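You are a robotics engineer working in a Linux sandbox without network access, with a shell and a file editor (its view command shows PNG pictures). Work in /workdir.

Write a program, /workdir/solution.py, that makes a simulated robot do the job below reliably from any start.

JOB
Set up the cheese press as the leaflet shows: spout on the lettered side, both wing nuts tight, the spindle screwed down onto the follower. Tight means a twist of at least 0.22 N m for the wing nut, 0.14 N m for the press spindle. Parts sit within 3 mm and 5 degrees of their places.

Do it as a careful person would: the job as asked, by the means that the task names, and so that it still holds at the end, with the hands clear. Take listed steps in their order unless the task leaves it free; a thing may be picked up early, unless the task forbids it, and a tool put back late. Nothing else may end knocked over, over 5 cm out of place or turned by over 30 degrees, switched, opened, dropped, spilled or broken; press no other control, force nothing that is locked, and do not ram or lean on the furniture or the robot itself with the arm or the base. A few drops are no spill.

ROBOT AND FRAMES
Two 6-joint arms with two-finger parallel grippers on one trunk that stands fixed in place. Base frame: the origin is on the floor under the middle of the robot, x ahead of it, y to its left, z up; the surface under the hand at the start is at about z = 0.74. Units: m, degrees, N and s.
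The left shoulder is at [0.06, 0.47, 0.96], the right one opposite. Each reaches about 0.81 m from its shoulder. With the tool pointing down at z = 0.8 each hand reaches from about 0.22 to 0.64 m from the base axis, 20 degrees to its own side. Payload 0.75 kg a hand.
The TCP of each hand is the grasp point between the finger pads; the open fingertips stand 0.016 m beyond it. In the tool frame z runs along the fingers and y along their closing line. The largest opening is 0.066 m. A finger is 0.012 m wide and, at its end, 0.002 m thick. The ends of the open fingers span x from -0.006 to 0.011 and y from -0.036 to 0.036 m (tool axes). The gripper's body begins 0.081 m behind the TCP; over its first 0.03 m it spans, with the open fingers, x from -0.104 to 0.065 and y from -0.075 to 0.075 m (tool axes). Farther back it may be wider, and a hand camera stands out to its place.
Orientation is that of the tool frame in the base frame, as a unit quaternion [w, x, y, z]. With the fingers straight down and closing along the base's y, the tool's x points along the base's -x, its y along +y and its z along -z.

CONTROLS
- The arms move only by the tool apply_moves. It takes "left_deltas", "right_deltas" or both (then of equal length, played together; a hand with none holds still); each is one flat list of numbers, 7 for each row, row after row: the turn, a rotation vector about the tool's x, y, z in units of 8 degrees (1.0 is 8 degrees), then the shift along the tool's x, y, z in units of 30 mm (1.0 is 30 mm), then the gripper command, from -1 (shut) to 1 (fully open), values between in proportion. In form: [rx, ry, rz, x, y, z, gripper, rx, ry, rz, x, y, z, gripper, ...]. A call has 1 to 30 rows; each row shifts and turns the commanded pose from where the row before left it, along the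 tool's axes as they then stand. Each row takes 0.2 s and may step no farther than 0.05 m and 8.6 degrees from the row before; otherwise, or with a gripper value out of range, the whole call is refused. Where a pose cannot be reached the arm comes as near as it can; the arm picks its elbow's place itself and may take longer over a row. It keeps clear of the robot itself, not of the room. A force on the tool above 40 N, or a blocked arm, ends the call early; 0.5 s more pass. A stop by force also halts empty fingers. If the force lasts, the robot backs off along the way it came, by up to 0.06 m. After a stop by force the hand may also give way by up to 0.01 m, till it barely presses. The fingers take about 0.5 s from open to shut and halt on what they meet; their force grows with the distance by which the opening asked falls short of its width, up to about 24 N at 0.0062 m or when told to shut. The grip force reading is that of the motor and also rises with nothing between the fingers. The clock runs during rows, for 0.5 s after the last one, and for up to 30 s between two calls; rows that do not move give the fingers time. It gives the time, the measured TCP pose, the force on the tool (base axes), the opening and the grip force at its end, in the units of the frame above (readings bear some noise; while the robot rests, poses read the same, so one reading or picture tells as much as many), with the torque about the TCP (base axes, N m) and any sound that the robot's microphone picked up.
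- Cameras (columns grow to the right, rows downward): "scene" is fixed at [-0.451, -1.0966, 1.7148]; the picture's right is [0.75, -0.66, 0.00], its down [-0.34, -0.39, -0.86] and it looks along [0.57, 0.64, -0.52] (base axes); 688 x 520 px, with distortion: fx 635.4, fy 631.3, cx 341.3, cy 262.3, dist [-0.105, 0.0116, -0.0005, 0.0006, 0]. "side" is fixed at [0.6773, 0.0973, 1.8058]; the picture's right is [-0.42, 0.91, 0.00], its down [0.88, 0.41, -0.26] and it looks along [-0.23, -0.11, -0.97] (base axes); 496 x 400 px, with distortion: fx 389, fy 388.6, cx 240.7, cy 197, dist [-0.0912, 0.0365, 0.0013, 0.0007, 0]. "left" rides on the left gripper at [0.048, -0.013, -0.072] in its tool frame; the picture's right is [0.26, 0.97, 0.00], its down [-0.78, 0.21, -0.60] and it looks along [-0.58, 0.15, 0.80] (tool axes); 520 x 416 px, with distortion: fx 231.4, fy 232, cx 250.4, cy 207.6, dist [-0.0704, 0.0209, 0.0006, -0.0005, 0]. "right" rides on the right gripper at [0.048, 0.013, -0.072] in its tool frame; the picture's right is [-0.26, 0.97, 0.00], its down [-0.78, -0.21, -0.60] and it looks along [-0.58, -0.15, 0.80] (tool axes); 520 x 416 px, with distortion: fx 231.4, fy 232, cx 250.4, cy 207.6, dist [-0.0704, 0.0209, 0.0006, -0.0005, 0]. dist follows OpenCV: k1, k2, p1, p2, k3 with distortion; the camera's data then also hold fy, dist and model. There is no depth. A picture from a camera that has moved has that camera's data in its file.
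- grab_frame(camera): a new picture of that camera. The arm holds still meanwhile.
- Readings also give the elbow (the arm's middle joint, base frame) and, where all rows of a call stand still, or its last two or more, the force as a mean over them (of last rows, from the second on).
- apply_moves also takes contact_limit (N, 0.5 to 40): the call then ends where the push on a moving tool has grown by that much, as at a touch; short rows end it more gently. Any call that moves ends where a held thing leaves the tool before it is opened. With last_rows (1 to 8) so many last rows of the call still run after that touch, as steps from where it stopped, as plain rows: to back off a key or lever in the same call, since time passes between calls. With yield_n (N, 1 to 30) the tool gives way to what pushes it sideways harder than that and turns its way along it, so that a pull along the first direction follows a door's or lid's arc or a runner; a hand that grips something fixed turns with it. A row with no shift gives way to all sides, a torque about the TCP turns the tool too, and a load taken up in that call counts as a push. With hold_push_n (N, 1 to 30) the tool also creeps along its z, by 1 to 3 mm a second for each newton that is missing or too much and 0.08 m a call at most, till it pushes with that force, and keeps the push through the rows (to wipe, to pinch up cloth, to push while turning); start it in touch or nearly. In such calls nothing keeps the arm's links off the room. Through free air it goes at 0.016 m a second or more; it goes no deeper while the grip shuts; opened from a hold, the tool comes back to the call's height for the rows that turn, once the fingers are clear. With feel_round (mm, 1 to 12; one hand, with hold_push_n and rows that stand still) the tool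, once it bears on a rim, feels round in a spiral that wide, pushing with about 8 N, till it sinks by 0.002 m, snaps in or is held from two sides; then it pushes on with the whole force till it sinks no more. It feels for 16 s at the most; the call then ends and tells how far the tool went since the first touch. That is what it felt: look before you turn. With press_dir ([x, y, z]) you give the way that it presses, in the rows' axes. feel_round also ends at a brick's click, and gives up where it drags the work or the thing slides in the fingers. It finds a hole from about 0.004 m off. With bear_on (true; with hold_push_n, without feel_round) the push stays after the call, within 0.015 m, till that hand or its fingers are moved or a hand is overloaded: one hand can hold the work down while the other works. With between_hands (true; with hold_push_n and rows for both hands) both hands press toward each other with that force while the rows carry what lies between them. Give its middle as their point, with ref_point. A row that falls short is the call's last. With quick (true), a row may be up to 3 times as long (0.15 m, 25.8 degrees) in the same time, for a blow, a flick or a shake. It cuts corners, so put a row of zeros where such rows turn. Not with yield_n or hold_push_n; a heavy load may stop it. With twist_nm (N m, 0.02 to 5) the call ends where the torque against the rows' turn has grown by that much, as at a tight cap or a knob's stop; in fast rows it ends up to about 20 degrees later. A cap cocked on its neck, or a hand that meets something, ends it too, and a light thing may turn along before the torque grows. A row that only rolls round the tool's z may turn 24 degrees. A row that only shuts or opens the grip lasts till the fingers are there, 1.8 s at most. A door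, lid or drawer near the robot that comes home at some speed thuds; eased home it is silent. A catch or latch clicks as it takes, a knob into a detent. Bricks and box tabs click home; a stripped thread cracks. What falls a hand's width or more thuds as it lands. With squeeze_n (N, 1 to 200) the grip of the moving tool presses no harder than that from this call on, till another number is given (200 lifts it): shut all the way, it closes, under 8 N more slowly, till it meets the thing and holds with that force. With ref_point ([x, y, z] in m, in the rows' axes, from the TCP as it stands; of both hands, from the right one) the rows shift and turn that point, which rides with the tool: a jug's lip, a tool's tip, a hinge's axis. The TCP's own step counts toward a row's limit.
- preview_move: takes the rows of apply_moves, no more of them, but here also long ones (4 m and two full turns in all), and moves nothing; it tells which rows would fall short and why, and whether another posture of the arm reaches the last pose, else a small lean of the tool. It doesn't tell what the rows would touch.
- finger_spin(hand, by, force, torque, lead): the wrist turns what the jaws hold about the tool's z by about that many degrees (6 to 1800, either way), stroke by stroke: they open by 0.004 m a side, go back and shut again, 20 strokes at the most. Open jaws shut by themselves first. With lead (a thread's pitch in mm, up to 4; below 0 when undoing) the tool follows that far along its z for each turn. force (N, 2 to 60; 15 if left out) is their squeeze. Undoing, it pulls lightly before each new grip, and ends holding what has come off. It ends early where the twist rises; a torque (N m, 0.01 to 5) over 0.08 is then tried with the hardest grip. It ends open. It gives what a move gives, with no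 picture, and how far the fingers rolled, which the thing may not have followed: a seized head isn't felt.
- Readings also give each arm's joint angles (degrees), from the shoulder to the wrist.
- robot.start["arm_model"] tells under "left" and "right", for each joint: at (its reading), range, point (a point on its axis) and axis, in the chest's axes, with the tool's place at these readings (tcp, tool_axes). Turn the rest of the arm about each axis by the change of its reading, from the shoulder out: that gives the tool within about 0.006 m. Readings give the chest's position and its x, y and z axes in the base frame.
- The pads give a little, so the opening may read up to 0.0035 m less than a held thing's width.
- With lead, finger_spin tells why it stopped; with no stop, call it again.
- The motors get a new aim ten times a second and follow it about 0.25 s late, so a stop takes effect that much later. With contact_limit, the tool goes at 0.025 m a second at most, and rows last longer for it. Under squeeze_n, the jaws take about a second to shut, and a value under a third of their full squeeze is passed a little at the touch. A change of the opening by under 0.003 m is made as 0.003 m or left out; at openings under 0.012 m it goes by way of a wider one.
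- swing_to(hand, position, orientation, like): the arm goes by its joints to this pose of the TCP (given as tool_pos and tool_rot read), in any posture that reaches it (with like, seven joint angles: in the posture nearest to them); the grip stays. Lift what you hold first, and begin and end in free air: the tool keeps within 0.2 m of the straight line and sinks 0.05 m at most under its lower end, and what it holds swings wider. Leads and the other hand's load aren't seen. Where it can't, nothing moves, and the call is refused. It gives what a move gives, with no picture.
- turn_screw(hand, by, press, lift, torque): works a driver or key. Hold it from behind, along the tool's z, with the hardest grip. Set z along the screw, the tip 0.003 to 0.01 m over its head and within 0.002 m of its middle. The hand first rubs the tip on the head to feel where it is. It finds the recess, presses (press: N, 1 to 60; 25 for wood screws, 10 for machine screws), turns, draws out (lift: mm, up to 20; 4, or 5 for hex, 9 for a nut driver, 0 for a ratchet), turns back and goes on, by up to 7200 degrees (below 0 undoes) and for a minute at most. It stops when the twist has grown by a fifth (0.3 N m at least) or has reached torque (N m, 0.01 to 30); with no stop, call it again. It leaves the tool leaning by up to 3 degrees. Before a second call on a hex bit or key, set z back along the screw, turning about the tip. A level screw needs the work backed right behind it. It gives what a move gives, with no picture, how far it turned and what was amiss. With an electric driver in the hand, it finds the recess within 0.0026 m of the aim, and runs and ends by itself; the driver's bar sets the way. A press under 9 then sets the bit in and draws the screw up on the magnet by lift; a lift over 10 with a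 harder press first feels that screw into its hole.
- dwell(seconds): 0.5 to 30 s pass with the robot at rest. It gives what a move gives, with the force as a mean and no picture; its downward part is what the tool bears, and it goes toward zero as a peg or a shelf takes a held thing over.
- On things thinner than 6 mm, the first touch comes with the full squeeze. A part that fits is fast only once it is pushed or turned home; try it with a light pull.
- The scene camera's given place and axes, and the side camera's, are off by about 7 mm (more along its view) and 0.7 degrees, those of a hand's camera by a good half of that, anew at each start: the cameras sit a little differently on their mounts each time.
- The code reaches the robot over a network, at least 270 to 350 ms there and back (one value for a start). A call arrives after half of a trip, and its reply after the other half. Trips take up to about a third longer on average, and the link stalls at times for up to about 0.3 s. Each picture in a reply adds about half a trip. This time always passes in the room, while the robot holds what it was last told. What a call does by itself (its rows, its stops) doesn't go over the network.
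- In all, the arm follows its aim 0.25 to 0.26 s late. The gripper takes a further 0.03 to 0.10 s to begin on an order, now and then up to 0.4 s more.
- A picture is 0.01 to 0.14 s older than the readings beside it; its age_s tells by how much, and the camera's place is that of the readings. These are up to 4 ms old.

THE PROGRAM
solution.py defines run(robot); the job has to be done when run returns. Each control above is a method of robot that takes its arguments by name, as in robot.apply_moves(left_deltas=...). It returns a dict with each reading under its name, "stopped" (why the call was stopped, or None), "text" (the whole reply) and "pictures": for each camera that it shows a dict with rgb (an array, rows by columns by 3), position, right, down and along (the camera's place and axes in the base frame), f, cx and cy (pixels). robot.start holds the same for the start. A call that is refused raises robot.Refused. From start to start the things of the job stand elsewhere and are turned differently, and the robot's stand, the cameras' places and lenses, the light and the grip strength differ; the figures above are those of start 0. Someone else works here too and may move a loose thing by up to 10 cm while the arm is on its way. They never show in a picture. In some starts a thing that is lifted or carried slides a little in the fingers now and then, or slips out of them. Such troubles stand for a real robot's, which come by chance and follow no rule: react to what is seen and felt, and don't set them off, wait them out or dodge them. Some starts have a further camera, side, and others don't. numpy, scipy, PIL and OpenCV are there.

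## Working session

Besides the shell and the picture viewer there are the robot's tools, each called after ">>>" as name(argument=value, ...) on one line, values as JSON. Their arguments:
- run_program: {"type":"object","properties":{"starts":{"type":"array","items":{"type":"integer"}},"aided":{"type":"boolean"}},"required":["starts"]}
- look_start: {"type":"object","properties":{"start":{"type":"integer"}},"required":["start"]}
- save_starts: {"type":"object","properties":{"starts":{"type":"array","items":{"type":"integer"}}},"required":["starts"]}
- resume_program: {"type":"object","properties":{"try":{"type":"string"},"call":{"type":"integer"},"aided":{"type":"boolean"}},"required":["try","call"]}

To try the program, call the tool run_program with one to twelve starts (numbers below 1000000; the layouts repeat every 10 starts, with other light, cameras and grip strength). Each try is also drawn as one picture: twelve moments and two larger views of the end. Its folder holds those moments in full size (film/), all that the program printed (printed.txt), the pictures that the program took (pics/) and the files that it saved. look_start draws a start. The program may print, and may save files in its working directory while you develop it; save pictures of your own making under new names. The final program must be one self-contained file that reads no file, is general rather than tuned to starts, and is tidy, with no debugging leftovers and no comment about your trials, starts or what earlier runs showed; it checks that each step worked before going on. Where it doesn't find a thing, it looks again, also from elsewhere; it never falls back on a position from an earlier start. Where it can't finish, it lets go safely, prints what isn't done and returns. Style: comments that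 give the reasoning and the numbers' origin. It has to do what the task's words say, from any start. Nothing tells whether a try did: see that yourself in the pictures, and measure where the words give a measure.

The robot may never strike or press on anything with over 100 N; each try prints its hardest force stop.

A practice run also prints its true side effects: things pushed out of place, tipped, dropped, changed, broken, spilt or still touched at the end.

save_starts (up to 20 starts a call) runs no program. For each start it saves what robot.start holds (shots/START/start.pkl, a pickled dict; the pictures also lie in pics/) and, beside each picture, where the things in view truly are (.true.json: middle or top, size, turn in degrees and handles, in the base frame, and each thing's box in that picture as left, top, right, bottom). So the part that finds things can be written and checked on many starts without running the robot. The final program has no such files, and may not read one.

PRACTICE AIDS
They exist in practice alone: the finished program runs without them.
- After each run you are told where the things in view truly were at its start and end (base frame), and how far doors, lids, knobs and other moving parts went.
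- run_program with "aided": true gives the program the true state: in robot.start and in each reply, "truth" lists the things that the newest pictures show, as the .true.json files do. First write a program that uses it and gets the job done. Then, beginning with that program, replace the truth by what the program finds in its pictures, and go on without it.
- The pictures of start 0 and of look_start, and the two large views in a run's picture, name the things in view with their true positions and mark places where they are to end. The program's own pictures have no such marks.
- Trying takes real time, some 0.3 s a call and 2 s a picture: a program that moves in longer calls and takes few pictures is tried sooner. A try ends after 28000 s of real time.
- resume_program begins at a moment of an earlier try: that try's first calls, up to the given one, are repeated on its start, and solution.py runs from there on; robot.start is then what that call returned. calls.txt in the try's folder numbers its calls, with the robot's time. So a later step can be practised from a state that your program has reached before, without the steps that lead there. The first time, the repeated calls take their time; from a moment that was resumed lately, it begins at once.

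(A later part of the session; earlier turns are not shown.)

```bash
cd /workdir; cat src/f_sight.py src/g_skills.py src/i_parts.py
```

```text
# ------------------------------------------------------------------ looking

# How far a thing may have been nudged on its support, or have slid between the pads.
NUDGED, SLID = spread([4, 4, 0.3], [0.2, 0.2, 4]), spread([4, 0.5, 4], [1.5, 7, 2])
# Tool poses (x, y, z, azimuth, lean, roll) from which the left camera sees its side of the table. They are higher
# than all parts. The right arm takes them mirrored.
SURVEY = ((0.27, 0.36, 1.04, 0, 0, 0), (0.28, 0.1, 1.04, 0, 0, 0), (0.43, 0.06, 1.04, -20, 15, 20),
          (0.46, 0.3, 1.02, 0, 10, 0), (0.64, 0.3, 1.02, -20, 20, 50), (0.55, 0.48, 1.0, -80, 20, 0),
          (0.38, 0.42, 1.0, -60, 25, 0))
# The middle of what the fingers leave free of a picture, as a direction in the tool frame.
SIGHT = place(turn(Y, -15), Z)
HALF_TURN = turn(Z, 180)
# The shade of lettered wood varies more than this, that of plain wood less (see marks).
LETTERED = 0.012


def resting_slack(tumble, mm=3, degrees=4):
    """What is unknown of a thing that has been laid on its support in one of its ways."""
    return spread([mm, mm, 0.4 + tumble / 3], [0.15 + tumble, 0.15 + tumble, degrees])


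class Finder(Planner):
    """Finds the things and keeps their poses up to date."""

    def named(self, name):
        return [thing for thing in self.things if thing.name == name]

    @property
    def base(self):
        return self.named('base')[0]

    def nearest_hands(self, thing):
        return sorted(self.hands, key=lambda hand: norm(thing.pose[:3, 3] - SHOULDER[hand.side]))

    def attach(self, thing, parent, deviations, pose=None):
        """From now on the thing moves with the parent (None: it stands in the room)."""
        pose = thing.pose if pose is None else pose
        thing.parent, thing.local = parent, inv(parent.pose) @ pose if parent else pose
        self.belief.put(thing, deviations)

    def blockers(self, thing, view):
        other = self.other(view.hand)
        return [(each.shape, each.pose) for each in self.things
                if each is not thing and not (thing.name == 'tip' and each is thing.parent)
                ] + [(GRIPPER, other.pose), (fingers_shape(round(other.gap, 3)), other.pose)]

    def look(self, hand, *doubtful, view=None):
        """Takes a picture and measures all known things in it. The view tells how well each of them fitted.

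        The doubtful ones may have been nudged or have slid in the fingers."""
        view = view or hand.picture()
        for thing in sorted(self.things + self.tips, key=lambda thing: (thing in doubtful, -thing.shape.radius)):
            if thing.name != 'leaflet':
                self.measure(view, thing, thing in doubtful)
        return view

    def measure(self, view, thing, doubtful=False):
        if norm(view.eye - thing.pose[:3, 3]) > 0.3 + 3 * thing.shape.radius:
            return
        covariance = self.belief.relative(thing, view.camera)[1]
        fit = view.fit(thing.shape, thing.pose, covariance, self.blockers(thing, view))
        if doubtful and fit.points > 20 and fit.quality < 0.8:
            slack = SLID if isinstance(thing.parent, Hand) else NUDGED
            effect = thing.effect(thing.pose[:3, 3]) * slack
            wide = view.fit(thing.shape, thing.pose, covariance + effect @ effect.T, self.blockers(thing, view))
            if wide.quality > max(0.65, fit.quality + 0.12):
                self.belief.fade(thing, 1, slack)
                fit = wide
        if fit.points > 20:
            view.fits[thing] = fit.quality
            if fit.quality > 0.58:
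                self.belief.learn(thing, view.camera, fit)

    def sightings(self, view, kind, thing=None):
        """Searches the view for that kind, wherever no known thing but the one that is sought stands."""
        known = [other for other in self.things if other is not thing and other.parent is not thing or not thing]
        # The arm's own errors tilt and lift the table in the picture.
        arm = self.belief.effect(view.camera, view.eye)
        tilt = np.sqrt(np.diag(arm @ self.belief.covariance @ arm.T)) * [0, 0, 1, 1, 1, 0]
        slack = np.hypot(resting_slack(LOOKS[kind].tumble), tilt + 0.15 * tilt[3] * np.array([1, 1, 1, 0, 0, 0]))
        return Search(view, kind, known, self.chance).sightings(slack)

    def adopt(self, thing, sighting, anew=True):
        """Takes the sighting for the thing: as its new place, or as one more measurement of the old one."""
        view, pose = sighting.view, sighting.view.camera.pose @ sighting.local
        if thing.name == 'base' and thing in self.things and pose[:3, 0] @ thing.pose[:3, 0] < 0:
            pose = pose @ HALF_TURN
        if anew:
            tumble = LOOKS[thing.name].tumble * (angle_between(pose[:3, 2], Z) > 30)
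            level = pose if tumble else shift(pose[:3, 3]) @ turn(Z, heading(pose[:3, 0]))
            search = Search(view, thing.name, [other for other in self.things if other is not thing], self.chance)
            self.attach(thing, None, resting_slack(tumble, 30, 20), search.settled(level[None].copy())[0])
        fit = view.fit(thing.shape, pose, np.diag(spread(2, 1) ** 2), self.blockers(thing, view))
        if thing.name != 'leaflet':
            offset = twist_between(thing.pose, pose)
            self.belief.learn(thing, view.camera, fit._replace(pull=fit.pull + fit.information @ offset))
        thing.lost = False

    def recalled(self, views):
        """Yields older views, each with its arm reckoned to be where it then was."""
        now = [hand.angles for hand in self.hands]
        for view in views:
            view.hand.moved_to(view.angles)
            yield view
        for hand, angles in zip(self.hands, now):
            hand.moved_to(angles)

    def tour(self, hand, scatter=0):
        """Yields views from the survey poses, which are scattered by so much for a second look."""
        sign = 1 if hand is self.left else -1
        self.withdraw(self.other(hand))
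        for pose in SURVEY:
            x, y, z, azimuth, lean, roll = pose + scatter * self.chance.normal(0, [0.04, 0.05, 0, 25, 6, 25])
            angles = hand.aim(shift(x, sign * y, z + 0.03 * scatter) @ pointing(sign * azimuth, lean, sign * roll))
            if angles is not None and self.way_to(hand, angles):
                self.travel(hand, angles)
                yield hand.picture()

    def survey(self):
        """Finds all things. The base, seen from everywhere, first tells how far off each arm's joints read."""
        for scatter in (0, 1, 1, 1):
            views = [view for hand in (self.right, self.left) for view in self.tour(hand, scatter)]
            for kind in LOOKS:
                for _ in range(self.missing(kind) * (kind == 'base' or bool(self.things))):
                    self.discover(kind, views)
            for view in self.recalled(views):
                self.look(view.hand, view=view)
            missing = [kind for kind in LOOKS if self.missing(kind)]
            if not missing or missing == ['leaflet']:
                return
        raise Trouble('did not find: ' + ', '.join(missing))

    def missing(self, kind):
        return 1 + (kind in PAIRS) - len(self.named(kind))

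    def discover(self, kind, views):
        found = [max(seen, key=lambda sighting: sighting.merit)
                 for view in self.recalled(views) if (seen := self.sightings(view, kind))]
        found.sort(key=lambda sighting: -sighting.merit)
        thing = Thing(kind, SHAPES[kind])
        for sighting, view in zip(found, self.recalled([sighting.view for sighting in found]), strict=True):
            if thing not in self.things:
                self.adopt(thing, sighting)
                self.things.append(thing)
            elif kind == 'base' and norm((view.camera.pose @ sighting.local - thing.pose)[:3, 3]) < 0.08:
                self.adopt(thing, sighting, anew=False)

    def vantage(self, hand, point, distance, side=Z, avoid=(), coming=()):
        """Motor angles with which the camera sees the point from about that side, or None.

        It shuns the sides of the points to avoid, and keeps off the obstacles that are coming."""
        obstacles = self.obstacles(hand)

        def hindrance(angles, eye):
            around = point + (eye - point) * 0.1 + 0.012 * np.array([X, -X, Y, -Y, Z])
            hidden = np.any([shape.hides(place(inv(pose), around), place(inv(pose), eye))
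                             for shape, pose in obstacles if shape.distance(place(inv(pose), point[None])) > 0.003], 0)
            return 3 * hidden.mean() if self.room_at(hand, angles, [*obstacles, *coming]) > 0.02 else np.inf

        options = []
        for azimuth, lean, roll, far in itertools.product(range(0, 360, 30), range(0, 76, 15), (0, -60, 60, 180), (1, 1.3, 1.7)):
            tool = pointing(azimuth, lean, roll)
            back = -place(tool, SIGHT)
            eye = point + far * distance * back
            tool[:3, 3] = eye - place(tool, hand.camera.local[:3, 3])
            if strain(hand.side, tool) < np.inf and (angles := hand.aim(tool)) is not None:
                cost = 0.5 * strain(hand.side, tool) + far + angle_between(back, side) / 40 + abs(angles - hand.angles).max() / 300
                cost += 2 * any(angle_between(back, old - point) < 25 for old in avoid)
                options.append((cost, functools.partial(hindrance, angles, eye), angles))
        return cheapest(options)

    def look_at(self, hand, thing, point=None, distance=None, side=Z, avoid=()):
        point = place(thing.pose, thing.shape.middle) if point is None else point
        angles = self.vantage(hand, point, distance or 0.14 + thing.shape.radius, side, avoid)
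        if angles is None:
            raise Trouble(f'the {hand.side} camera gets no view of the {thing.name}')
        self.travel(hand, angles)
        return self.look(hand, thing)

    def watch(self, hand, point, distance, poses):
        """Has the other camera look at the point across this hand's line of sight, clear of its poses to come."""
        other, across = self.other(hand), np.cross(Z, point - hand.camera.pose[:3, 3])
        across = across / norm(across) * np.sign(across @ (SHOULDER[other.side] - point))
        coming = [(shape, pose) for pose in poses for shape in (GRIPPER, fingers_shape(FULL_GAP))]
        angles = self.vantage(other, point, distance, across + (3 * distance - 0.1) * Z, coming=coming)
        if angles is None or not self.way_to(other, angles):
            return self.withdraw(other)
        self.travel(other, angles)

    def find(self, hand, thing):
        """Finds a thing that may have been moved or dropped: first where it was, then all over the table."""
        def views():
            eyes = []
            for distance in (0.16, 0.28, 0.25):
                with contextlib.suppress(Trouble):
                    yield self.look_at(hand, thing, distance=distance + thing.shape.radius, avoid=eyes)
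                    eyes.append(hand.camera.pose[:3, 3])
            for each, scatter in itertools.product((hand, self.other(hand)), (0, 1)):
                for view in self.tour(each, scatter):
                    yield self.look(each, view=view)

        for view in views():
            found = self.sightings(view, thing.name, thing)
            if found:
                return self.adopt(thing, max(found, key=lambda sighting: sighting.merit))
        raise Trouble(f'the {thing.name} is nowhere to be seen')

    def marks(self, face):
        """How much the shade varies where the lettering would be if the base stood so; None if no hand sees there."""
        spots = grid(np.arange(-0.112, -0.04, 0.001), [-BASE_HALF[1]], np.arange(0.009, 0.02, 0.001))
        for hand in sorted(self.hands, key=lambda hand: norm(place(self.base.pose @ face, spots[0]) - SHOULDER[hand.side])):
            with contextlib.suppress(Trouble):
                self.withdraw(self.other(hand))
                pose = self.base.pose @ face
                view = self.look_at(hand, self.base, place(pose, spots.mean(0)), 0.13, 0.6 * Z - pose[:3, 1])
                pose = self.base.pose @ face
                points, eye = place(pose, spots), place(inv(pose), view.eye) - spots.mean(0)
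                hidden = np.any([shape.hides(place(inv(at), points), place(inv(at), view.eye), 0.003)
                                 for shape, at in self.blockers(self.base, view)], 0) | ~view.free(view.project(points))
                say('marks', hand.side, eye, hidden.mean())
                # Letters run together at less than 0.5 px a mm.
                if hidden.mean() < 0.4 and -eye[1] * view.focal[0] / (eye @ eye) > 500:
                    shade = np.log(view.sample(view.project(points)).mean(1) + 8).reshape(-1, 11)
                    return np.median(abs(shade - cv2.blur(shade, (1, 9))).ravel()[~hidden])
        return None

    def read_lettering(self):
        """Turns the base's frame round if the lettering is on its other long side."""
        faces = sorted((np.eye(4), HALF_TURN), key=lambda face: -(self.base.pose @ face)[0, 1])
        marks = [self.marks(face) for face in faces]
        say('lettering', marks)
        if marks == [None, None]:
            raise Trouble('neither long side of the base can be seen')
        self.base.local = self.base.local @ faces[np.argmax([LETTERED if mark is None else mark for mark in marks])]
        self.tips = [self.belief.put(Thing('tip', SHAPES['tip'], self.base, shift(sign * ROD_X, 0, ROD_TOP)),
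                                     spread([0.7, 0.7, 0.3], 0.05)) for sign in SIGNS]

    def withdraw(self, hand):
        if abs(hand.angles - rest_angles(hand.side)).max() > 5:
            self.travel(hand, rest_angles(hand.side))


# ------------------------------------------------------------------ skills

# A tool pose in the thing's frame, the gap that holding it reads as, the gap to come and go with, and a price.
Grasp = namedtuple('Grasp', 'local width opening price')
HOVER = 0.04


def by_pose(function):
    """Remembers the results for poses, which come up many times where a thing is round."""
    results = {}

    def remembered(pose, *rest):
        key = (pose.round(4) + 0.0).tobytes(), *rest
        if key not in results:
            results[key] = function(pose, *rest)
        return results[key]
    return remembered


class Worker(Finder):
    """Takes hold of things and sets them down."""

    def choose(self, hand, thing, grasps, targets, rise=HOVER):
        """The grasp and the target pose with which arm and fingers have most room at both ends, or None."""
        others = self.obstacles(hand, ignore=[thing])

        @by_pose
        def effort(tool, height):
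            return (strain(hand.side, tool) + strain(hand.side, raised(tool, height))) / 2

        @by_pose
        def crowding(tool, width, opening, height):
            room = min(self.room_at(hand, angles, others, gap) + 0.05 * h
                       for h, gap in ((0, width), (0, opening), (height / 2, opening), (height, opening))
                       if (angles := hand.aim(raised(tool, h))) is not None)
            return 2 * np.exp(-room / 0.004) if room > 0.0005 else np.inf

        def crowdings(grasp, start, end):
            first = crowding(start, grasp.width, grasp.opening, HOVER)
            return first if first == np.inf else first + crowding(end, grasp.width, grasp.opening, rise)

        options = []
        for grasp in grasps:
            start = thing.pose @ grasp.local
            if effort(start, HOVER) < np.inf:
                for target in targets:
                    end = target @ grasp.local
                    cost = grasp.price + effort(start, HOVER) + effort(end, rise) + angle_between(target[:3, 2], Z) / 25
                    options.append((cost, functools.partial(crowdings, grasp, start, end), (grasp, target)))
        return cheapest(options)

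    def reach(self, hand, thing, grasp):
        """Brings the open fingers round the thing, measuring it on the way."""
        self.travel(hand, raised(thing.pose @ grasp.local, HOVER))
        if self.look(hand, thing).fits.get(thing, 0) < 0.55:
            thing.lost = True
            raise Trouble(f'the {thing.name} is not where it was')
        hand.grip(grasp.opening)
        hand.settle(raised(thing.pose @ grasp.local, HOVER / 2), 0.002)
        self.look(hand, thing)
        hand.settle(thing.pose @ grasp.local, 0.0015, tries=3)

    def take(self, hand, thing, grasp):
        """Picks the thing up, and sees how it sits in the fingers."""
        self.reach(hand, thing, grasp)
        hand.grip(0)
        if not max(grasp.width - 0.004, 0.001) < hand.gap < grasp.width + 0.003:
            thing.lost = True
            raise Trouble(f'the fingers closed to {hand.gap * 1000:.1f} mm on the {thing.name}')
        # The pads centre the thing and square it up; only along their faces may it lie off.
        local = inv(grasp.local)
        local[[0, 2], 3] = (inv(hand.pose) @ thing.pose)[[0, 2], 3]
        self.attach(thing, hand, spread([1.5, 0.5, 1.5], [1.5, 3, 2]), hand.pose @ local)
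        hand.held, hand.grasp = thing, grasp._replace(width=hand.gap)
        hand.move(raised(hand.pose, HOVER))
        self.look(hand, thing)

    def release(self, hand, parent=None, rise=HOVER):
        thing, hand.held = hand.held, None
        self.attach(thing, parent, spread(1.5, [1, 1, 1.5]))
        hand.grip(hand.grasp.opening)
        if rise:
            hand.move(raised(hand.pose, rise))


# ------------------------------------------------------------ grasps of the parts

AZIMUTHS = range(0, 360, 15)
YAWS = [turn(Z, azimuth) for azimuth in AZIMUTHS]


def wall_grasps(radius, rim, depth, bearings, opening):
    """Pinches of a round wall. The tool leans along the wall, so that both pads lie flat on it."""
    return [Grasp(turn(Z, bearing) @ shift(radius, 0, rim - depth) @ pointing(side, lean, roll) @ shift(-PAD_X, 0, 0),
                  0.002, opening, (lean / 45) ** 2 + roll / 600)
            for bearing in bearings for side in (-90, 90) for lean in range(0, 50, 8) for roll in (0, 180)]


def round_grasps(heights, leans, width, opening, easy=90):
    return [Grasp(shift(0, 0, height) @ pointing(azimuth, lean, roll) @ shift(-PAD_X, 0, 0), width, opening,
                  (lean / easy) ** 2 + roll / 600)
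            for height in heights for azimuth in AZIMUTHS for lean in leans for roll in (0, 180)]


# The tray's spout leaves it at a bearing of -90 degrees.
TRAY_GRASPS = wall_grasps(0.0604, 0.0198, -0.001, range(-60, 241, 15), 0.02)
MOLD_GRASPS = wall_grasps(0.0464, 0.085, 0.004, AZIMUTHS, 0.02)
FOLLOWER_GRASPS = round_grasps([0.036], range(0, 64, 8), 0.035, 0.052)
TUBE_GRASPS = round_grasps([0.113], range(0, 36, 4), 0.0185, 0.04, 14)
CROSSBAR_GRASPS = [Grasp(shift(0, 0, 0.02) @ pointing(azimuth, lean) @ shift(-PAD_X, 0, 0), 0.033, 0.052, (lean / 40) ** 2)
                   for azimuth in (0, 180) for lean in range(-24, 25, 8)]


# Only the fingers' last 4 to 6 mm hold the flat washer.
WASHER_GRASPS = [grasp._replace(local=grasp.local @ shift(0, 0, depth - TIP), price=grasp.price - 200 * depth)
                 for grasp in round_grasps([WASHER_HEIGHT / 2], range(0, 30, 5), 0.025, 0.04, 20)
                 for depth in (0.004, 0.0025, 0.001)]
# To turn a part, the wrist's axis has to be its own. The nut is held by its hub, so that the fingers bear
# against the wings as soon as they slip.
NUT_TURNS = [Grasp(shift(0, 0, 0.003 + TIP) @ pointing(azimuth, 0), 0.0155, 0.058, 0) for azimuth in (0, 180)]
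SPINDLE_TURNS = [Grasp(shift(0, 0, 0.057 + TIP) @ pointing(azimuth, 0), 0.04, 0.058, 0) for azimuth in range(0, 360, 45)]

# Ways to pinch a part that lies on its side: a point, the closing line, the width, how far the fingertips may
# pass that point, and a price. Nut: wing tips, or the hub's ends. Spindle: the knob's flats, or its ends.
PINCHES = {'nut': [(0.018 * Z, X, 0.0435, 0.012, 0), (0.0073 * Z, Z, 0.0155, 0.012, 0.5)],
           'spindle': [*[(0.064 * Z, yaw[:3, 0], 0.04, 0.012, 0) for yaw in YAWS[:12:3]], (0.0637 * Z, Z, 0.02, -0.008, 0.5)]}


def low_grasps(thing):
    """Grasps from above that lean about the closing line, and a little across it, as deep as the support allows."""
    floor, grasps = place(thing.pose, thing.shape.skin)[:, 2].min(), []
    for point, line, width, depth, price in PINCHES[thing.name]:
        line, opening = thing.pose[:3, :3] @ line, width + 0.016
        if abs(line[2]) < 0.4:
            for side, lean, cant in itertools.product((-90, 90), range(-50, 51, 5), (0, -10, 10)):
                tool = shift(place(thing.pose, point)) @ pointing(heading(line) + side, lean) @ turn(X, cant)
                tool = tool @ shift(-PAD_X, 0, depth - TIP)
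                back = max(0, floor + 0.0012 - place(tool, fingers_shape(opening).skin)[:, 2].min()) / -tool[2, 2]
                if back < max(0, depth - 0.002) + 1e-6:
                    askew = norm(np.cross(line, tool[:3, 1]))
                    grasps.append(Grasp(inv(thing.pose) @ tool @ shift(0, 0, -back), width, opening,
                                        price + (lean / 50) ** 2 + 3 * askew))
    return grasps
```

```bash
cd /workdir; cat src/j_job.py src/k_press.py src/l_run.py
```

```text
# ------------------------------------------------------- moving things on the table

# The part of the table that the base is to be brought to.
WORKPLACE = grid(np.arange(0.2, 0.49, 0.02), np.arange(-0.33, 0.2, 0.02))


class Mover(Worker):
    """Gets things to where the arms can work with them."""

    def free_spots(self, hand, thing, poses):
        """The thing, turned as in these poses, at the places on the table near the hand that have most room."""
        others = [other for other in self.things if other is not thing]
        near = cKDTree(np.vstack([ground_points(others), *[WORKPLACE] * (thing.name == 'crossbar')]))
        places = grid(np.arange(0.26, 0.55, 0.02), np.arange(-0.64, 0.65, 0.02))
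        places = places[abs(norm(places - SHOULDER[hand.side][:2], axis=1) - 0.4) < 0.08]
        spots = []
        for pose in poses:
            skin = place(pose, thing.shape.skin)
            pose = shift(*-place(pose, thing.shape.middle)[:2], TABLE - skin[:, 2].min()) @ pose
            outlines = places[:, None] + place(pose, thing.shape.skin[::len(skin) // 30])[:, :2]
            rooms = np.min([near.query(outlines)[0], outlines[..., 0] - PLATFORM_EDGE, 0.7 - abs(outlines[..., 1])], (0, 2))
            rooms = np.minimum(rooms, 0.1) - 0.03 * norm(places - thing.pose[:2, 3], axis=1)
            spots += [(rooms[k], shift(*places[k], 0) @ pose) for k in np.argsort(-rooms)[:9:4]]
        most = max(room for room, _ in spots)
        return [pose for room, pose in spots if room > most - 0.025]

    def put_down(self, hand, target):
        """Lowers the held thing till it or a fingertip meets the table, and lets go."""
        thing = hand.held
        self.travel(hand, raised(target, HOVER) @ inv(thing.local))
        self.look(hand, thing)
        tool = target @ inv(thing.local)
        lowest = place(tool, fingers_shape(round(hand.grasp.opening, 3)).skin)[:, 2].min()
        hand.move(raised(tool, max(0, TABLE - lowest) - 0.002), 0.005, touching=True)
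        hand.relax()
        say('down', err(target, thing.pose), hand.force, true(self, thing))
        self.release(hand)
        hand.grip(FULL_GAP)
        self.find(hand, thing)
        say('found', round(angle_between(thing.pose[:3, 2], Z)), thing.pose[:3, 3], true(self, thing))

    def carry(self, hand, thing, grasps, targets):
        """Moves the thing to one of these places on the table. Returns False if no grasp serves."""
        choice = self.choose(hand, thing, grasps, targets)
        if choice:
            self.withdraw(self.other(hand))
            self.take(hand, thing, choice[0])
            self.put_down(hand, choice[1])
        return bool(choice)

    def put_aside(self, thing, grasps, poses=YAWS[::2]):
        for hand in self.nearest_hands(thing):
            if self.carry(hand, thing, grasps, self.free_spots(hand, thing, poses)):
                return
        raise Trouble(f'no grasp for the {thing.name}')

    def turn_outwards(self, thing):
        """Lays a thing that is too far or turned the wrong way down near the right arm, its foot pointing away."""
        spots = [spot for spot in self.free_spots(self.right, thing, [yaw @ thing.pose for yaw in YAWS])
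                 if angle_between(-spot[:3, 2] * [1, 1, 0], (spot[:3, 3] - SHOULDER['right']) * [1, 1, 0]) < 50]
        if not self.carry(self.right, thing, low_grasps(thing), spots):
            raise Trouble(f'no grasp for the {thing.name}')

    def stand_up(self, nut):
        """A nut that is let go within 25 degrees of upright falls onto its foot; it tips over from about 40."""
        hand = self.right
        self.withdraw(self.left)
        self.find(hand, nut)
        for _ in range(5):
            if angle_between(nut.pose[:3, 2], Z) < 20:
                return
            spots = self.free_spots(hand, nut, [yaw @ turn(X, tilt) for tilt in (0, 12, -12, 24, -24) for yaw in YAWS[::2]])
            if not self.carry(hand, nut, [grasp for grasp in low_grasps(nut) if grasp.width > 0.04], spots):
                self.turn_outwards(nut)
        raise Trouble('the nut does not stand up')

    def rods(self):
        return place(self.base.pose, np.outer(SIGNS, ROD_X * X))[:, :2]

    def base_at(self, rods):
        return shift(*rods.mean(0), self.base.local[2, 3]) @ turn(Z, heading(rods[1] - rods[0]))

    def pull(self, index, way, ignore=()):
        """The hand and its poses for pulling that rod along the way, or None.

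        The rod creeps out of the pads as it turns between them, unless the pull is along their closing line."""
        base, start = self.base, self.base.local
        poses = [start] + [self.base_at(rods) for rods in way]
        hitch = np.array([SIGNS[index] * ROD_X, 0, 0.095])
        course = heading(way[-1, index] - way[0, index])
        turned = wrapped(heading(poses[-1][:2, 0]) - heading(start[:2, 0]))

        def crowding(hand, tools):
            room = np.inf
            for k in (0, 10, 5):
                base.local, angles = poses[k], hand.aim(tools[k])
                others = self.obstacles(hand, ignore, other_hand=False)
                room = min(room, 0 if angles is None else self.room_at(hand, angles, others, 0.05))
                if room < 0.003:
                    break
            base.local = start
            return 2 * np.exp(-room / 0.01) if room > 0.003 else np.inf

        options = []
        for hand, azimuth, lean, swing in itertools.product(self.hands, AZIMUTHS, (35, 45, 55), range(-60, 61, 20)):
            azimuths = azimuth + np.linspace(0, swing, len(poses))
            if max(strain(hand.side, shift(place(poses[k], hitch)) @ pointing(azimuths[k], lean)) for k in (0, -1)) < np.inf:
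                tools = [shift(place(pose, hitch)) @ pointing(a, lean) @ shift(0, 0, 0.004) for pose, a in zip(poses, azimuths)]
                creep = np.mean(np.cos(np.radians(azimuths - course)) ** 2) + abs(swing - turned) / 120
                options.append((max(strain(hand.side, tool) for tool in tools[::2]) + 0.6 * creep,
                                functools.partial(crowding, hand, tools), (hand, tools)))
        return cheapest(options)

    def drag(self, index, way):
        """Pulls the base by one rod, and follows it in the pictures till it is there or the rod is about to be lost."""
        base, (hand, tools) = self.base, self.pull(index, way)
        self.withdraw(self.other(hand))
        grasp = Grasp(inv(base.pose) @ tools[0], 2 * ROD_RADIUS, 0.05, 0)
        self.reach(hand, base, grasp)
        hand.grip(0)
        stride = int(np.clip(0.04 / norm(twist_between(*tools[:2])[:3]), 1, 5))
        for tool in tools[stride:-1:stride] + tools[-1:] * 2:
            before = hand.pose
            stopped = hand.move(tool, touching=True)
            step = (hand.pose - before)[None, :2, 3]
            base.local = self.base_at(list(dragged(self.rods()[None], np.array([index]), [step / 5] * 5))[-1][0])
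            self.belief.fade(base, 1, spread([80, 80, 0], [0, 0, 60]) * (norm(step) + 0.01) * (3 if stopped else 1))
            guess = base.pose
            self.look(hand, base)
            creep = norm(self.rods()[index] - (hand.pose @ shift(0, 0, -0.004))[:2, 3])
            say('drag', err(tool, hand.pose), 'corr', err(guess, base.pose), 'creep', round(creep * 1000, 1), hand.gap, hand.force)
            if stopped or not 0.003 < hand.gap < 0.011 or creep > 0.008:
                break
        hand.relax()
        hand.grip(FULL_GAP)
        self.belief.fade(base, 1, spread([2, 2, 0], [0, 0, 1]))
        hand.move(raised(hand.pose, HOVER) @ shift(0, 0, -0.03))
        self.look(hand, base)

    def bring_near(self, too_far):
        crossbar = self.named('crossbar')[0]
        for _ in range(12):
            loose = [thing for thing in self.things if not thing.parent and thing not in (self.base, crossbar)]
            laden = any(thing.parent is self.base for thing in self.things)
            plan = plan_drags(self.rods(), ground_points(loose), too_far, laden, functools.partial(self.pull, ignore=[crossbar]))
            say('plan', [(int(k), way[-1].mean(0).round(3)) for k, way in plan])
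            if not plan:
                return
            swept = np.vstack([way for _, way in plan])
            if base_room(swept, ground_points([crossbar]), False).min() < 0.02 or not self.pull(*plan[0]):
                self.put_aside(crossbar, CROSSBAR_GRASPS)
            self.drag(*plan[0])


# ---------------------------------------------------------------- assembling

# Heights over the table at which the parts sit. The tray's floor is 3.5 mm thick, and the follower lies on the curd.
MOLD_FOOT, CURD_TOP = 0.0385, 0.097
TUBE_TOP = BASE_TOP + TUBE_LENGTH
BAR_TOP = TUBE_TOP + BAR_HEIGHT
WASHER_TOP = BAR_TOP + WASHER_HEIGHT
# A hole finds its rod from 1.3 mm off. Where a part looks centred and does not go on, these aims are tried next.
STRAIGHT = np.zeros(6)
SEARCH = [STRAIGHT] + [np.r_[place(turn(Z, angle), radius * X), 0, 0, 0]
                       for radius, step in ((0.0013, 72), (0.0024, 45)) for angle in range(0, 360, step)]
FINGERTIPS = shift(PAD_X, 0, TIP)
# How far from its middle a part has something that has to be turned rightly: the bar's holes, the tray's spout.
SPANS = {'crossbar': ROD_X, 'tray': 0.03}


class Landing:
    """Brings a held thing down over its seat again and again, and learns by how much the arm has to aim off."""

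    def __init__(self, job, hand, seat, mouth, depth, distance=0.15):
        """The seat is a function that gives the pose at a height. The hand will go so deep below the mouth, and the
        other camera watches from that distance."""
        self.job, self.hand, self.thing, self.seat = job, hand, hand.held, seat
        self.span, self.allowance = SPANS.get(self.thing.name, 0), np.zeros(6)
        job.travel(hand, self.tool(mouth + 0.022))
        job.look(hand, self.thing)
        job.watch(hand, seat(mouth)[:3, 3], distance, [self.tool(mouth + h) for h in np.linspace(0.04, -depth, 4)])
        job.look(job.other(hand), self.thing)
        hand.move(self.tool(mouth + 0.012))
        job.observe(hand, self.thing)
        self.ways = np.sign(hand.sinking())

    def tool(self, height, twist=STRAIGHT):
        return nudged(self.seat(height), twist) @ inv(self.thing.local)

    def centre(self, height, within, aim=STRAIGHT, rise=0.01, tries=8):
        """Dabs down to that height till the thing is so near the aim, or has found its way in deeper."""
        for _ in range(tries):
            self.hand.dab(self.tool(height, aim + self.allowance), self.ways, rise)
            self.job.observe(self.hand, self.thing)
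            miss = twist_between(nudged(self.seat(height), aim), self.thing.pose) * [1, 1, 0, 0, 0, self.span > 0]
            say('peck', err(self.seat(height), self.thing.pose))
            self.allowance -= 0.75 * miss
            if norm(miss[:2]) + self.span * abs(miss[5]) < within:
                break

    def enter(self, mouth, depth, force):
        """Presses a thing with a close fit on by so much."""
        for aim in SEARCH:
            self.centre(mouth, 0.0011, aim)
            self.hand.press(self.tool(mouth - depth - 0.002), force)
            self.job.observe(self.hand, self.thing)
            say('pressed', err(self.seat(mouth), self.thing.pose))
            if self.job.height(self.thing) < mouth - min(0.7 * depth, 0.0045):
                return
            self.hand.relax()
        raise Trouble(f'the {self.thing.name} does not go into its place')


class Assembler(Mover):
    """Puts the parts on the base."""

    def seat(self, rod, height):
        """The pose at this height over the table on one rod (0 or 1), or midway between both (None).

        It goes by the rods' tips, which the pictures show together with the part."""
        tips = np.array([tip.pose[:3, 3] for tip in self.tips])
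        pose = self.base.pose @ turn(Z, heading((tips[1] - tips[0]) @ self.base.pose[:3, :3]))
        pose[:3, 3] = tips.mean(0) if rod is None else tips[rod]
        return pose @ shift(0, 0, height - ROD_TOP)

    def height(self, thing):
        return (inv(self.seat(None, 0)) @ thing.pose)[2, 3]

    def observe(self, hand, thing):
        self.look(self.other(hand), thing)
        self.look(hand, thing)
        say('  at', thing.name, round(1000 * self.height(thing), 1), hand.force, hand.gap, true(self, thing))

    def fetch(self, hand, thing, grasps, seat, yaws, rise):
        """Picks the thing up so that it can be lowered by so much to the seat; returns by which yaw it is to be turned."""
        self.withdraw(self.other(hand))
        choice = self.choose(hand, thing, grasps, [seat @ yaw for yaw in yaws], rise)
        if choice is None:
            raise Trouble(f'no grasp for the {thing.name}')
        self.take(hand, thing, choice[0])
        return inv(seat) @ choice[1]

    def set_in(self, thing, grasps, yaws, height, mouth):
        """The left hand lowers a part with a loose fit into the middle of the base."""
        hand = self.left
        yaw = self.fetch(hand, thing, grasps, self.base.pose @ shift(0, 0, height), yaws, mouth - height + 0.025)
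        landing = Landing(self, hand, lambda level: self.base.pose @ shift(0, 0, level) @ yaw, mouth, 0.03, 0.2)
        landing.centre(mouth + 0.002, 0.0012, rise=0.008, tries=5)
        landing.centre(height, 0.0008, rise=0.008, tries=6)
        hand.relax()
        self.release(hand, self.base)
        hand.grip(FULL_GAP)
        self.observe(hand, thing)
        miss = twist_between(shift(0, 0, height), thing.local)
        say('seated', thing.name, err(shift(0, 0, height), thing.local), true(self, thing))
        # Two thirds of what the task allows, which leaves a third for the error of the measurement.
        if norm(miss[:2]) > 0.002 or miss[2] > 0.003 or angle_between(thing.pose[:3, 2], Z) > 3.3 or (
                thing.name == 'tray' and abs(heading(thing.local[:3, 0])) > 3.3):
            raise Trouble(f'the {thing.name} sits {1000 * norm(miss[:3]):.1f} mm off')

    def push_home(self, thing, rod, height, top):
        """Pushes with the fingertips on the thing's top, beside its hole, till it sits at that height."""
        hand, start = self.right, self.height(thing)

        def tool(way, level):
            return raised(way, level + top) @ inv(FINGERTIPS)

        way = min([self.seat(rod, 0) @ pointing(azimuth, lean) for azimuth in AZIMUTHS for lean in (0, 5, 10, 15)],
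                  key=lambda way: angle_between(way[:3, 2], -Z) / 15 + norm(twist_between(way, hand.pose)[3:])
                  + sum(strain(hand.side, tool(way, level)) for level in (start + 0.012, height)))
        hand.grip(0.012 if thing.name == 'tube' else 0.017)
        hand.move(tool(way, start + 0.012))
        self.look(hand, thing)
        hand.settle(tool(way, start + 0.006), 0.0015)
        hand.dab(tool(way, start), np.sign(hand.sinking()), 0.006)
        left = hand.press(tool(way, height), 34, 0.003)
        hand.relax()
        self.attach(thing, self.base, spread([1, 1, 2], 1), raised(thing.pose, height + max(left, 0) - start))
        hand.move(raised(hand.pose, 0.06))
        hand.grip(FULL_GAP)
        self.observe(hand, thing)

    def is_on(self, thing, rod, mouth=ROD_TOP):
        off = inv(self.seat(rod, mouth)) @ thing.pose
        return thing.parent is self.base and norm(off[:2, 3]) < 0.004 and off[2, 3] < 0

    def slip_on(self, thing, grasps, rod, height, top):
        """Puts a tube, the crossbar or a washer on its rod or rods, where it is to sit at that height.

        They may sit tight, and slide in the pads from 13 N on; so the fingertips push them the rest of the way."""
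        hand, end = self.right, max(height + 0.004, ROD_TOP - 0.018)
        if not self.is_on(thing, rod):
            yaw = self.fetch(hand, thing, grasps, self.seat(rod, end), YAWS[::12 if rod is None else 1], 0.04)
            landing = Landing(self, hand, lambda level: self.seat(rod, level) @ yaw, ROD_TOP, ROD_TOP - height)
            landing.enter(ROD_TOP, ROD_TOP - end, 10)
            hand.relax()
            self.release(hand, self.base, 0.034)
            self.belief.fade(thing, 1, spread([0, 0, 8], 0))
            self.observe(hand, thing)
        self.push_home(thing, rod, height, top)
        say('seated', thing.name, err(self.seat(rod, height), thing.pose), true(self, thing))
        if not self.is_on(thing, rod, height + 0.002):
            raise Trouble(f'the {thing.name} sits {1000 * (self.height(thing) - height):.1f} mm too high')


# --------------------------------------------------------------------- the job

class Job(Assembler):
    def recover(self):
        """Gets both hands empty and clear, and finds what has got lost."""
        for hand in self.hands:
            thing = hand.held
            if thing and not thing.lost:
                hand.relax()
                hand.move(raised(hand.pose, 0.03))
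                poses = [yaw @ thing.pose for yaw in YAWS[::2]]
                spots = [spot for spot in self.free_spots(hand, thing, poses)
                         if max(strain(hand.side, raised(spot, h) @ inv(thing.local)) for h in (0, HOVER)) < np.inf]
                self.put_down(hand, min(spots, key=lambda spot: strain(hand.side, spot @ inv(thing.local))))
            elif thing:
                hand.held = None
                self.attach(thing, None, NUDGED, raised(thing.pose, TABLE - thing.pose[2, 3]))
            if hand.gap < 0.06:
                hand.relax()
                hand.grip(hand.gap + 0.016)
                hand.move(raised(hand.pose, 0.03))
                hand.grip(FULL_GAP)
        for thing in self.things:
            if thing.lost:
                self.find(self.nearest_hands(thing)[0], thing)

    def insist(self, step, *arguments, tries=4):
        for left in reversed(range(tries)):
            try:
                return step(*arguments)
            except Trouble as trouble:
                say('TROUBLE', trouble)
                self.recover()
                if not left:
                    raise
```

```bash
cd /workdir; cat dev/e10.py dev/tail.py dev/build.sh dev/seg.sh; cat src/h_drag.py
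```

```text
def turn_test(J,thing,rod,grasps,stroke,seat_h,n):
    hand=J.right
    def rep(tag): say(tag,'roll',hand.angles[5].round(1),'cmd',hand.command[5].round(1),'F',hand.force,'T',hand.torque,'gap',hand.gap,err(J.seat(rod,0),hand.pose),true(J,thing),[v for k,v in hand.reply.items() if 'sound' in k])
    for k in range(n):
        if k%4==0:
            hand.grip(.058);J.belief.fade(thing,1,spread([.5,.5,2],[1,1,12]));J.look(hand,thing)
            h=J.height(thing);spot=J.seat(rod,h)@turn(Z,heading((inv(J.seat(rod,h))@thing.pose)[:3,0]))
            say('height',round(h*1000,1),err(spot,thing.pose))
            tool=min((spot@g.local for g in grasps),key=lambda T:norm(twist_between(T,hand.pose)[3:]))
            hand.settle(tool,.0012);hand.opening=0;rep('aimed')
        pose=hand.pose;st=hand.stroke(stroke,.058,twist_nm=.1);rep('stroke')
        if st: break
        thing.local=thing.local@shift(0,0,-.00125*stroke/360)
    else: return
    hand.relax();rep('relaxed')
    for k in range(22):
        if hand.command[5]>160: break
        hand.send(hand.rolled(0,4));rep('step')
        if abs(hand.torque[2])>.45: break
    hand.relax();hand.grip(.058);rep('open');hand.move(raised(hand.pose,.04));hand.grip(FULL_GAP);J.look(hand,thing)
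def nut(J,thing,rod):
    hand=J.right
    J.stand_up(thing)
    J.fetch(hand,thing,NUT_TURNS,J.seat(rod,ROD_TOP),YAWS,.02)
    yaw=min((y for y in YAWS if hand.aim(J.seat(rod,ROD_TOP)@y@inv(thing.local)) is not None),key=lambda y:abs(hand.aim(J.seat(rod,ROD_TOP)@y@inv(thing.local))[5]+140))
    Landing(J,hand,lambda h:J.seat(rod,h)@yaw,ROD_TOP,.02).enter(ROD_TOP,.003,5)
    J.withdraw(J.left)
    for k in range(4):
        hand.send(hand.rolled(0,60,12));J.look(hand,thing);say('first',hand.angles[5],hand.force,hand.torque,J.height(thing),true(J,thing))
    hand.relax();J.release(hand,J.base,0)
    turn_test(J,thing,rod,NUT_TURNS,180,WASHER_TOP,44)
def spindle(J,thing):
    hand=J.right
    J.withdraw(J.left);J.find(hand,thing)
    seat=J.seat(None,BAR_TOP-.022)
    for k in range(2):
        G=[g for g in low_grasps(thing) if g.width>.03]
        if J.choose(hand,thing,G,[seat@y for y in YAWS],.045): break
        J.turn_outwards(thing)
    yaw=J.fetch(hand,thing,G,seat,YAWS,.045)
    Landing(J,hand,lambda h:J.seat(None,h)@yaw,BAR_TOP,.04).enter(BAR_TOP,.03,6)
    hand.relax();J.release(hand,J.base,0);hand.move(hand.pose@shift(0,0,-.04));J.observe(hand,thing);J.withdraw(J.left)
    h=J.height(thing);spot=J.seat(None,h)@turn(Z,heading((inv(J.seat(None,h))@thing.pose)[:3,0]))
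    tool=min((spot@g.local for g in SPINDLE_TURNS if hand.aim(spot@g.local) is not None),key=lambda T:abs(hand.aim(T)[5]-90))
    J.travel(hand,raised(tool,.03));J.look(hand,thing);hand.move(tool)
    turn_test(J,thing,None,SPINDLE_TURNS,180,.142,40)
def run(robot):
    robot=Logged(robot)
    J=resumed(robot,FROM) if FROM else Dev(robot)
    one=lambda n:J.named(n)[0]
    def first():
        J.insist(J.survey);J.insist(J.read_lettering)
    def pair(n,k): return sorted(J.named(n),key=lambda t:t.parent is not None and not J.is_on(t,k))[0]
    steps=[('survey',first),('nearleft',lambda:J.insist(J.bring_near,too_far_from_left)),
      ('tray',lambda:J.insist(J.set_in,one('tray'),TRAY_GRASPS,YAWS[:1],BASE_TOP,.048)),
      ('mold',lambda:J.insist(J.set_in,one('mold'),MOLD_GRASPS,YAWS,MOLD_FOOT,.0555)),
      ('filled',lambda:J.insist(J.set_in,one('follower'),FOLLOWER_GRASPS,YAWS,CURD_TOP,.1235)),
      ('near',lambda:J.insist(J.bring_near,too_far_from_right)),
      ('tube1',lambda:J.insist(J.slip_on,pair('tube',0),TUBE_GRASPS,0,BASE_TOP,TUBE_LENGTH)),
      ('tubes',lambda:J.insist(J.slip_on,pair('tube',1),TUBE_GRASPS,1,BASE_TOP,TUBE_LENGTH)),
      ('bar',lambda:J.insist(J.slip_on,one('crossbar'),CROSSBAR_GRASPS,None,TUBE_TOP,BAR_HEIGHT)),
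      ('washer1',lambda:J.insist(J.slip_on,pair('washer',0),WASHER_GRASPS,0,BAR_TOP,WASHER_HEIGHT)),
      ('washers',lambda:J.insist(J.slip_on,pair('washer',1),WASHER_GRASPS,1,BAR_TOP,WASHER_HEIGHT)),
      ('nut1',lambda:J.insist(nut,J,pair('nut',0),0,tries=2)),
      ('nuts',lambda:J.insist(nut,J,pair('nut',1),1,tries=2)),
      ('spindle',lambda:J.insist(spindle,J,one('spindle'),tries=2))]
    names=[n for n,_ in steps]
    try:
        for n,f in steps[names.index(FROM)+1 if FROM else 0:]:
            f();say('t',robot.t);save_state(J,n)
    except Exception: say(traceback.format_exc())
    dev_end()
FROM=os.environ.get('FROM','')

# ===== dev hooks =====
import pickle,time,traceback,os,base64,zlib
np.set_printoptions(precision=4, suppress=True, linewidth=200)
LOG=[];NGRAB=[0];TXT=open('dev.txt','w');T0=time.time()
def say(*a):
    print(f'[{len(LOG)}]',*a,file=TXT,flush=True)
class Logged:
    def __init__(s,robot): s.r=robot; s.start=robot.start; s.Refused=robot.Refused; s.truth={}; s.t=0
    def __getattr__(s,name):
        f=getattr(s.r,name)
        def call(**k):
            r=f(**k); LOG.append((name,k,{a:b for a,b in r.items() if a!='pictures'})); NGRAB[0]+=name=='grab_frame'; s.t=r.get('t',s.t); s.last=r
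            if r.get('stopped'): say('STOPPED',name,r['stopped'])
            return r
        return call
def dev_end():
    pickle.dump(LOG,open('log.pkl','wb'));pickle.dump(SNAPS,open('snaps.pkl','wb')); say('end',round(time.time()-T0),'s real', round(time.process_time()),'cpu')
import io
def save_state(job,name):
    ids={id(v):('shape',k) for k,v in SHAPES.items()};ids[id(GRIPPER)]=('g','GRIPPER')
    class Pk(pickle.Pickler):
        def persistent_id(s,o):
            if o is job.robot: return ('robot',0)
            if isinstance(o,type) and globals().get(o.__name__) is o: return ('g',o.__name__)
            if isinstance(o,View): return ('none',0)
            return ids.get(id(o))
    with open(name+'.state','wb') as f: Pk(f).dump(job)
    say('CHECKPOINT',name,'call',len(LOG))
def load_state(robot,path):
    class Un(pickle.Unpickler):
        def persistent_load(s,p): return robot if p[0]=='robot' else SHAPES[p[1]] if p[0]=='shape' else None if p[0]=='none' else globals()[p[1]]
    J=Un(open(path,'rb')).load()
    if not getattr(J,'tips',None): J.tips=[J.belief.put(Thing('tip',SHAPES['tip'],J.base,shift(s*ROD_X,0,ROD_TOP)),spread([.7,.7,.3],.05)) for s in SIGNS]
    return J
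NPIC=[0];SNAPS=[]
def snap(job,view): return dict(grab=NGRAB[0],call=len(LOG),side=view.hand.side,camera=view.camera.pose.copy(),hand=view.hand.pose.copy(),gap=view.hand.gap,angles=view.angles.copy(),things=[(t.name,t.pose.copy(),t.parent and t.parent.name) for t in job.things+job.tips],fits={job.things.index(t):q for t,q in getattr(view,'fits',{}).items() if t in job.things})
def shot(job,view,tag=''):
    NPIC[0]+=1;im=overlay(view,[(t.shape,t.pose) for t in job.things],[(t.shape,t.pose) for t in job.tips]);os.makedirs('o',exist_ok=True)
    cv2.putText(im,f'{NPIC[0]} c{len(LOG)} {view.hand.side} {tag}',(4,20),0,.7,(0,255,255),2);cv2.imwrite(f'o/{NPIC[0]:03d}.jpg',im)
    SNAPS.append(snap(job,view))
    say('look',NPIC[0],view.hand.side,tag,' '.join(f'{t.name[:3]}{q*100:.0f}' for t,q in getattr(view,'fits',{}).items()))
def err(a,b):
    t=twist_between(a,b);return f'{(t[:3]*1000).round(1)} {np.degrees(t[3:]).round(1)}'
class Dev(Job):
    def look(s,hand,*a,view=None):
        v=Job.look(s,hand,*a,view=view)
        if view is None: shot(s,v)
        return v
    def take(s,hand,thing,grasp):
        say('TAKE',thing.name,hand.side,'lean',round(angle_between((thing.pose@grasp.local)[:3,2],-Z)),hand.aim(thing.pose@grasp.local))
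        Job.take(s,hand,thing,grasp);say('took',hand.gap,err(inv(grasp.local),thing.local))
def true(J,thing):
    c=[t for t in J.robot.last.get('truth') or [] if KIND[t['name']]==thing.name]
    if not c: return '-'
    t=min(c,key=lambda t:norm(np.array(t['centre'])-place(thing.pose,thing.shape.middle)));return f"TRUE {t['centre'][:2]} z{(t['foot_top_z'][0]-TABLE)*1000:.0f}-{(t['foot_top_z'][1]-TABLE)*1000:.0f} yaw{t['yaw']:.0f} tilt{t['tilt']}"
def resumed(robot,name):
    import glob
    if not robot.start: return load_state(robot,os.environ.get('STATE') or sorted(glob.glob(f'/workdir/runs/*_start20/{name}.state'))[-1])
    best=None
    for f in sorted(glob.glob(f'/workdir/runs/*/{name}.state'))[::-1]:
        try: J=load_state(robot,f)
        except Exception: continue
        d=max(abs(h.angles-h.read_angles(robot.start)).max() for h in J.hands)
        if best is None or d<best[0]-.02: best=(d,f,J)
    say('state',best[:2]);return best[2]
#!/bin/sh
# usage: build.sh [experiment file]  -> dev solution.py
cd /workdir; cat src/*.py dev/draw.py dev/tail.py "$@" > solution.py; python3 -m py_compile solution.py
python3 dev/lint.py
#!/bin/sh
# seg.sh run a b [grep -v pattern]
awk -F'[][]' -v a=$2 -v b=$3 '$2+0>=a && $2+0<=b' /workdir/runs/$1*/dev.txt | grep -v "${4:-look \|  press}" | sed 's/  */ /g; s/\[ /[/g; s/ \]/]/g; s/STOPPED apply_moves stopped//; s/; the commanded.*//' | cut -c1-${5:-170}
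# ------------------------------------------------------- bringing the base near

# Pulled by one rod, the base trails like a cart whose axle lies this far behind that rod (measured).
TRAIL = 0.209
# How far from its shoulder an upright tool gets with ease at the height of the nuts. The filled mold is the
# heaviest part; much beyond the second distance the shoulder cannot lift it.
UPRIGHT_REACH, LADEN_REACH = 0.51, 0.55


def ground_points(things):
    """Points along the things' outlines on the table, a centimetre apart, and a few inside."""
    points = []
    for thing in things:
        skin = place(thing.pose, thing.shape.skin)[:, :2]
        corners = skin[np.resize(hull := ConvexHull(skin).vertices, len(hull) + 1)]
        along = np.r_[0, np.cumsum(norm(np.diff(corners, axis=0), axis=1))]
        outline = np.array([np.interp(np.arange(0, along[-1], 0.01), along, axis) for axis in corners.T]).T
        points += [outline, (outline[::6] + outline.mean(0)) / 2]
    return np.vstack(points)


def base_room(rods, points, platform=True):
    """For pairs of rod places (n, 2, 2), the base's distance from the points and the robot's platform."""
    middle, along = rods.mean(1), (rods[:, 1] - rods[:, 0]) / (2 * ROD_X)
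    across = along[:, ::-1] * [-1, 1]
    out = [np.maximum(abs(way @ points.T - (way * middle).sum(1)[:, None]) - half, 0)
           for way, half in zip((along, across), BASE_HALF)]
    rear = middle[:, 0] - np.maximum(BASE_HALF[0] * abs(along[:, 0]) + BASE_HALF[1] * abs(across[:, 0]),
                                     SPOUT_LENGTH * across[:, 0] + 0.014 * abs(along[:, 0]))
    return np.minimum(np.hypot(*out).min(1), rear - PLATFORM_EDGE if platform else np.inf)


def too_far_from_right(rods):
    """The right hand works on both rods."""
    return np.maximum(norm(rods - SHOULDER['right'][:2], axis=2).max(1) - UPRIGHT_REACH, 0)


def too_far_from_left(rods):
    """The left hand works on the base's middle. What is gained for the right hand now saves pulls later."""
    return np.maximum(norm(rods.mean(1) - SHOULDER['left'][:2], axis=1) - LADEN_REACH, 0) + 0.2 * too_far_from_right(rods)


def dragged(rods, pulled, steps):
    """The rods' places after each of the steps (n, 2), by which the rod with that index (n) is pulled."""
    every = np.arange(len(rods))
    hitch = rods[every, pulled]
    axle = hitch + (rods[every, 1 - pulled] - hitch) * TRAIL / (2 * ROD_X)
    for step in steps:
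        hitch = hitch + step
        back = (axle - hitch) / norm(axle - hitch, axis=1, keepdims=True)
        axle, rods = hitch + TRAIL * back, rods.copy()
        rods[every, pulled], rods[every, 1 - pulled] = hitch, hitch + 2 * ROD_X * back
        yield rods


def can_pull(rods, pulled, laden):
    """For each shoulder, whether a leaning tool gets at the rod; it cannot lean over the mold."""
    hitch = rods[np.arange(len(rods)), pulled]
    arms = hitch - np.array([shoulder[None, :2] for shoulder in SHOULDER.values()])
    reach = norm(arms, axis=2)
    behind = (arms * (hitch - rods.mean(1))).sum(2) / (reach * ROD_X)
    return (reach > 0.25) & (reach < 0.69) & ((behind < 0.6) | (not laden))


def plan_drags(start, points, too_far, laden, possible):
    """A beam search for a few straight pulls: a list of (rod index, the places that both rods pass).

    The costly test whether a hand can make the pull is put to the first one only."""
    def misfit(rods):
        return too_far(rods) + 0.5 * np.maximum(0.03 - base_room(rods, points), 0) + (base_room(rods, points) < 0.008)

    moves = np.array([(k, length * np.cos(a), length * np.sin(a)) for k in (0, 1)
                      for a in np.arange(24) * np.pi / 12 for length in (0.02, 0.04, 0.07, 0.1, 0.14, 0.19, 0.25)])
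    grid = np.mgrid[0.27:0.52:0.012, -0.22:0.15:0.02, 0:2 * np.pi:np.pi / 12].reshape(3, -1).T
    goals = grid[:, None, :2] + np.c_[np.cos(grid[:, 2]), np.sin(grid[:, 2])][:, None] * [[-ROD_X], [ROD_X]]
    misfits = misfit(goals)
    goals = cKDTree(goals[misfits < misfits.min() + 0.004].reshape(-1, 4))
    beam, plans, found = start[None], [[]], [(misfit(start[None])[0], [])]
    for count in range(1, 7):
        # Each further pull has to gain 6 mm.
        if min(score for score, _ in found) < misfits.min() + 0.006 * count:
            break
        parent, move = np.repeat(np.arange(len(beam)), len(moves)), np.tile(moves, (len(beam), 1))
        pulled = move[:, 0].astype(int)
        # Pushing would jack-knife.
        keep = ((beam[parent, pulled] - beam[parent, 1 - pulled]) * move[:, 1:]).sum(1) > -0.7 * ROD_X * norm(move[:, 1:], axis=1)
        parent, move, pulled = parent[keep], move[keep], pulled[keep]
        ways = np.array(list(dragged(beam[parent], pulled, [move[:, 1:] / 10] * 10)))
        needed = np.clip(base_room(beam, points)[parent] - 0.0005, 0.002, 0.018)
        free = np.flatnonzero(np.all([base_room(rods, points) > needed for rods in ways[1::2]], 0)
                              & (can_pull(beam[parent], pulled, laden) & can_pull(ways[-1], pulled, laden)).any(0))
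        order = free[np.argsort(goals.query(ways[-1, free].reshape(-1, 4))[0])]
        order = order[np.sort(np.unique((ways[-1, order] / 0.025).round(), axis=0, return_index=True)[1])][:120]
        if not len(order):
            break
        beam, plans = ways[-1, order], [plans[parent[k]] + [(pulled[k], ways[:, k])] for k in order]
        found += zip(misfit(beam) + 0.006 * count, plans)
    tested = set()
    for _, plan in sorted(found, key=lambda scored: scored[0]):
        if not plan or plan[0][1].tobytes() not in tested and possible(*plan[0]):
            return plan
        tested.add(plan[0][1].tobytes())
```

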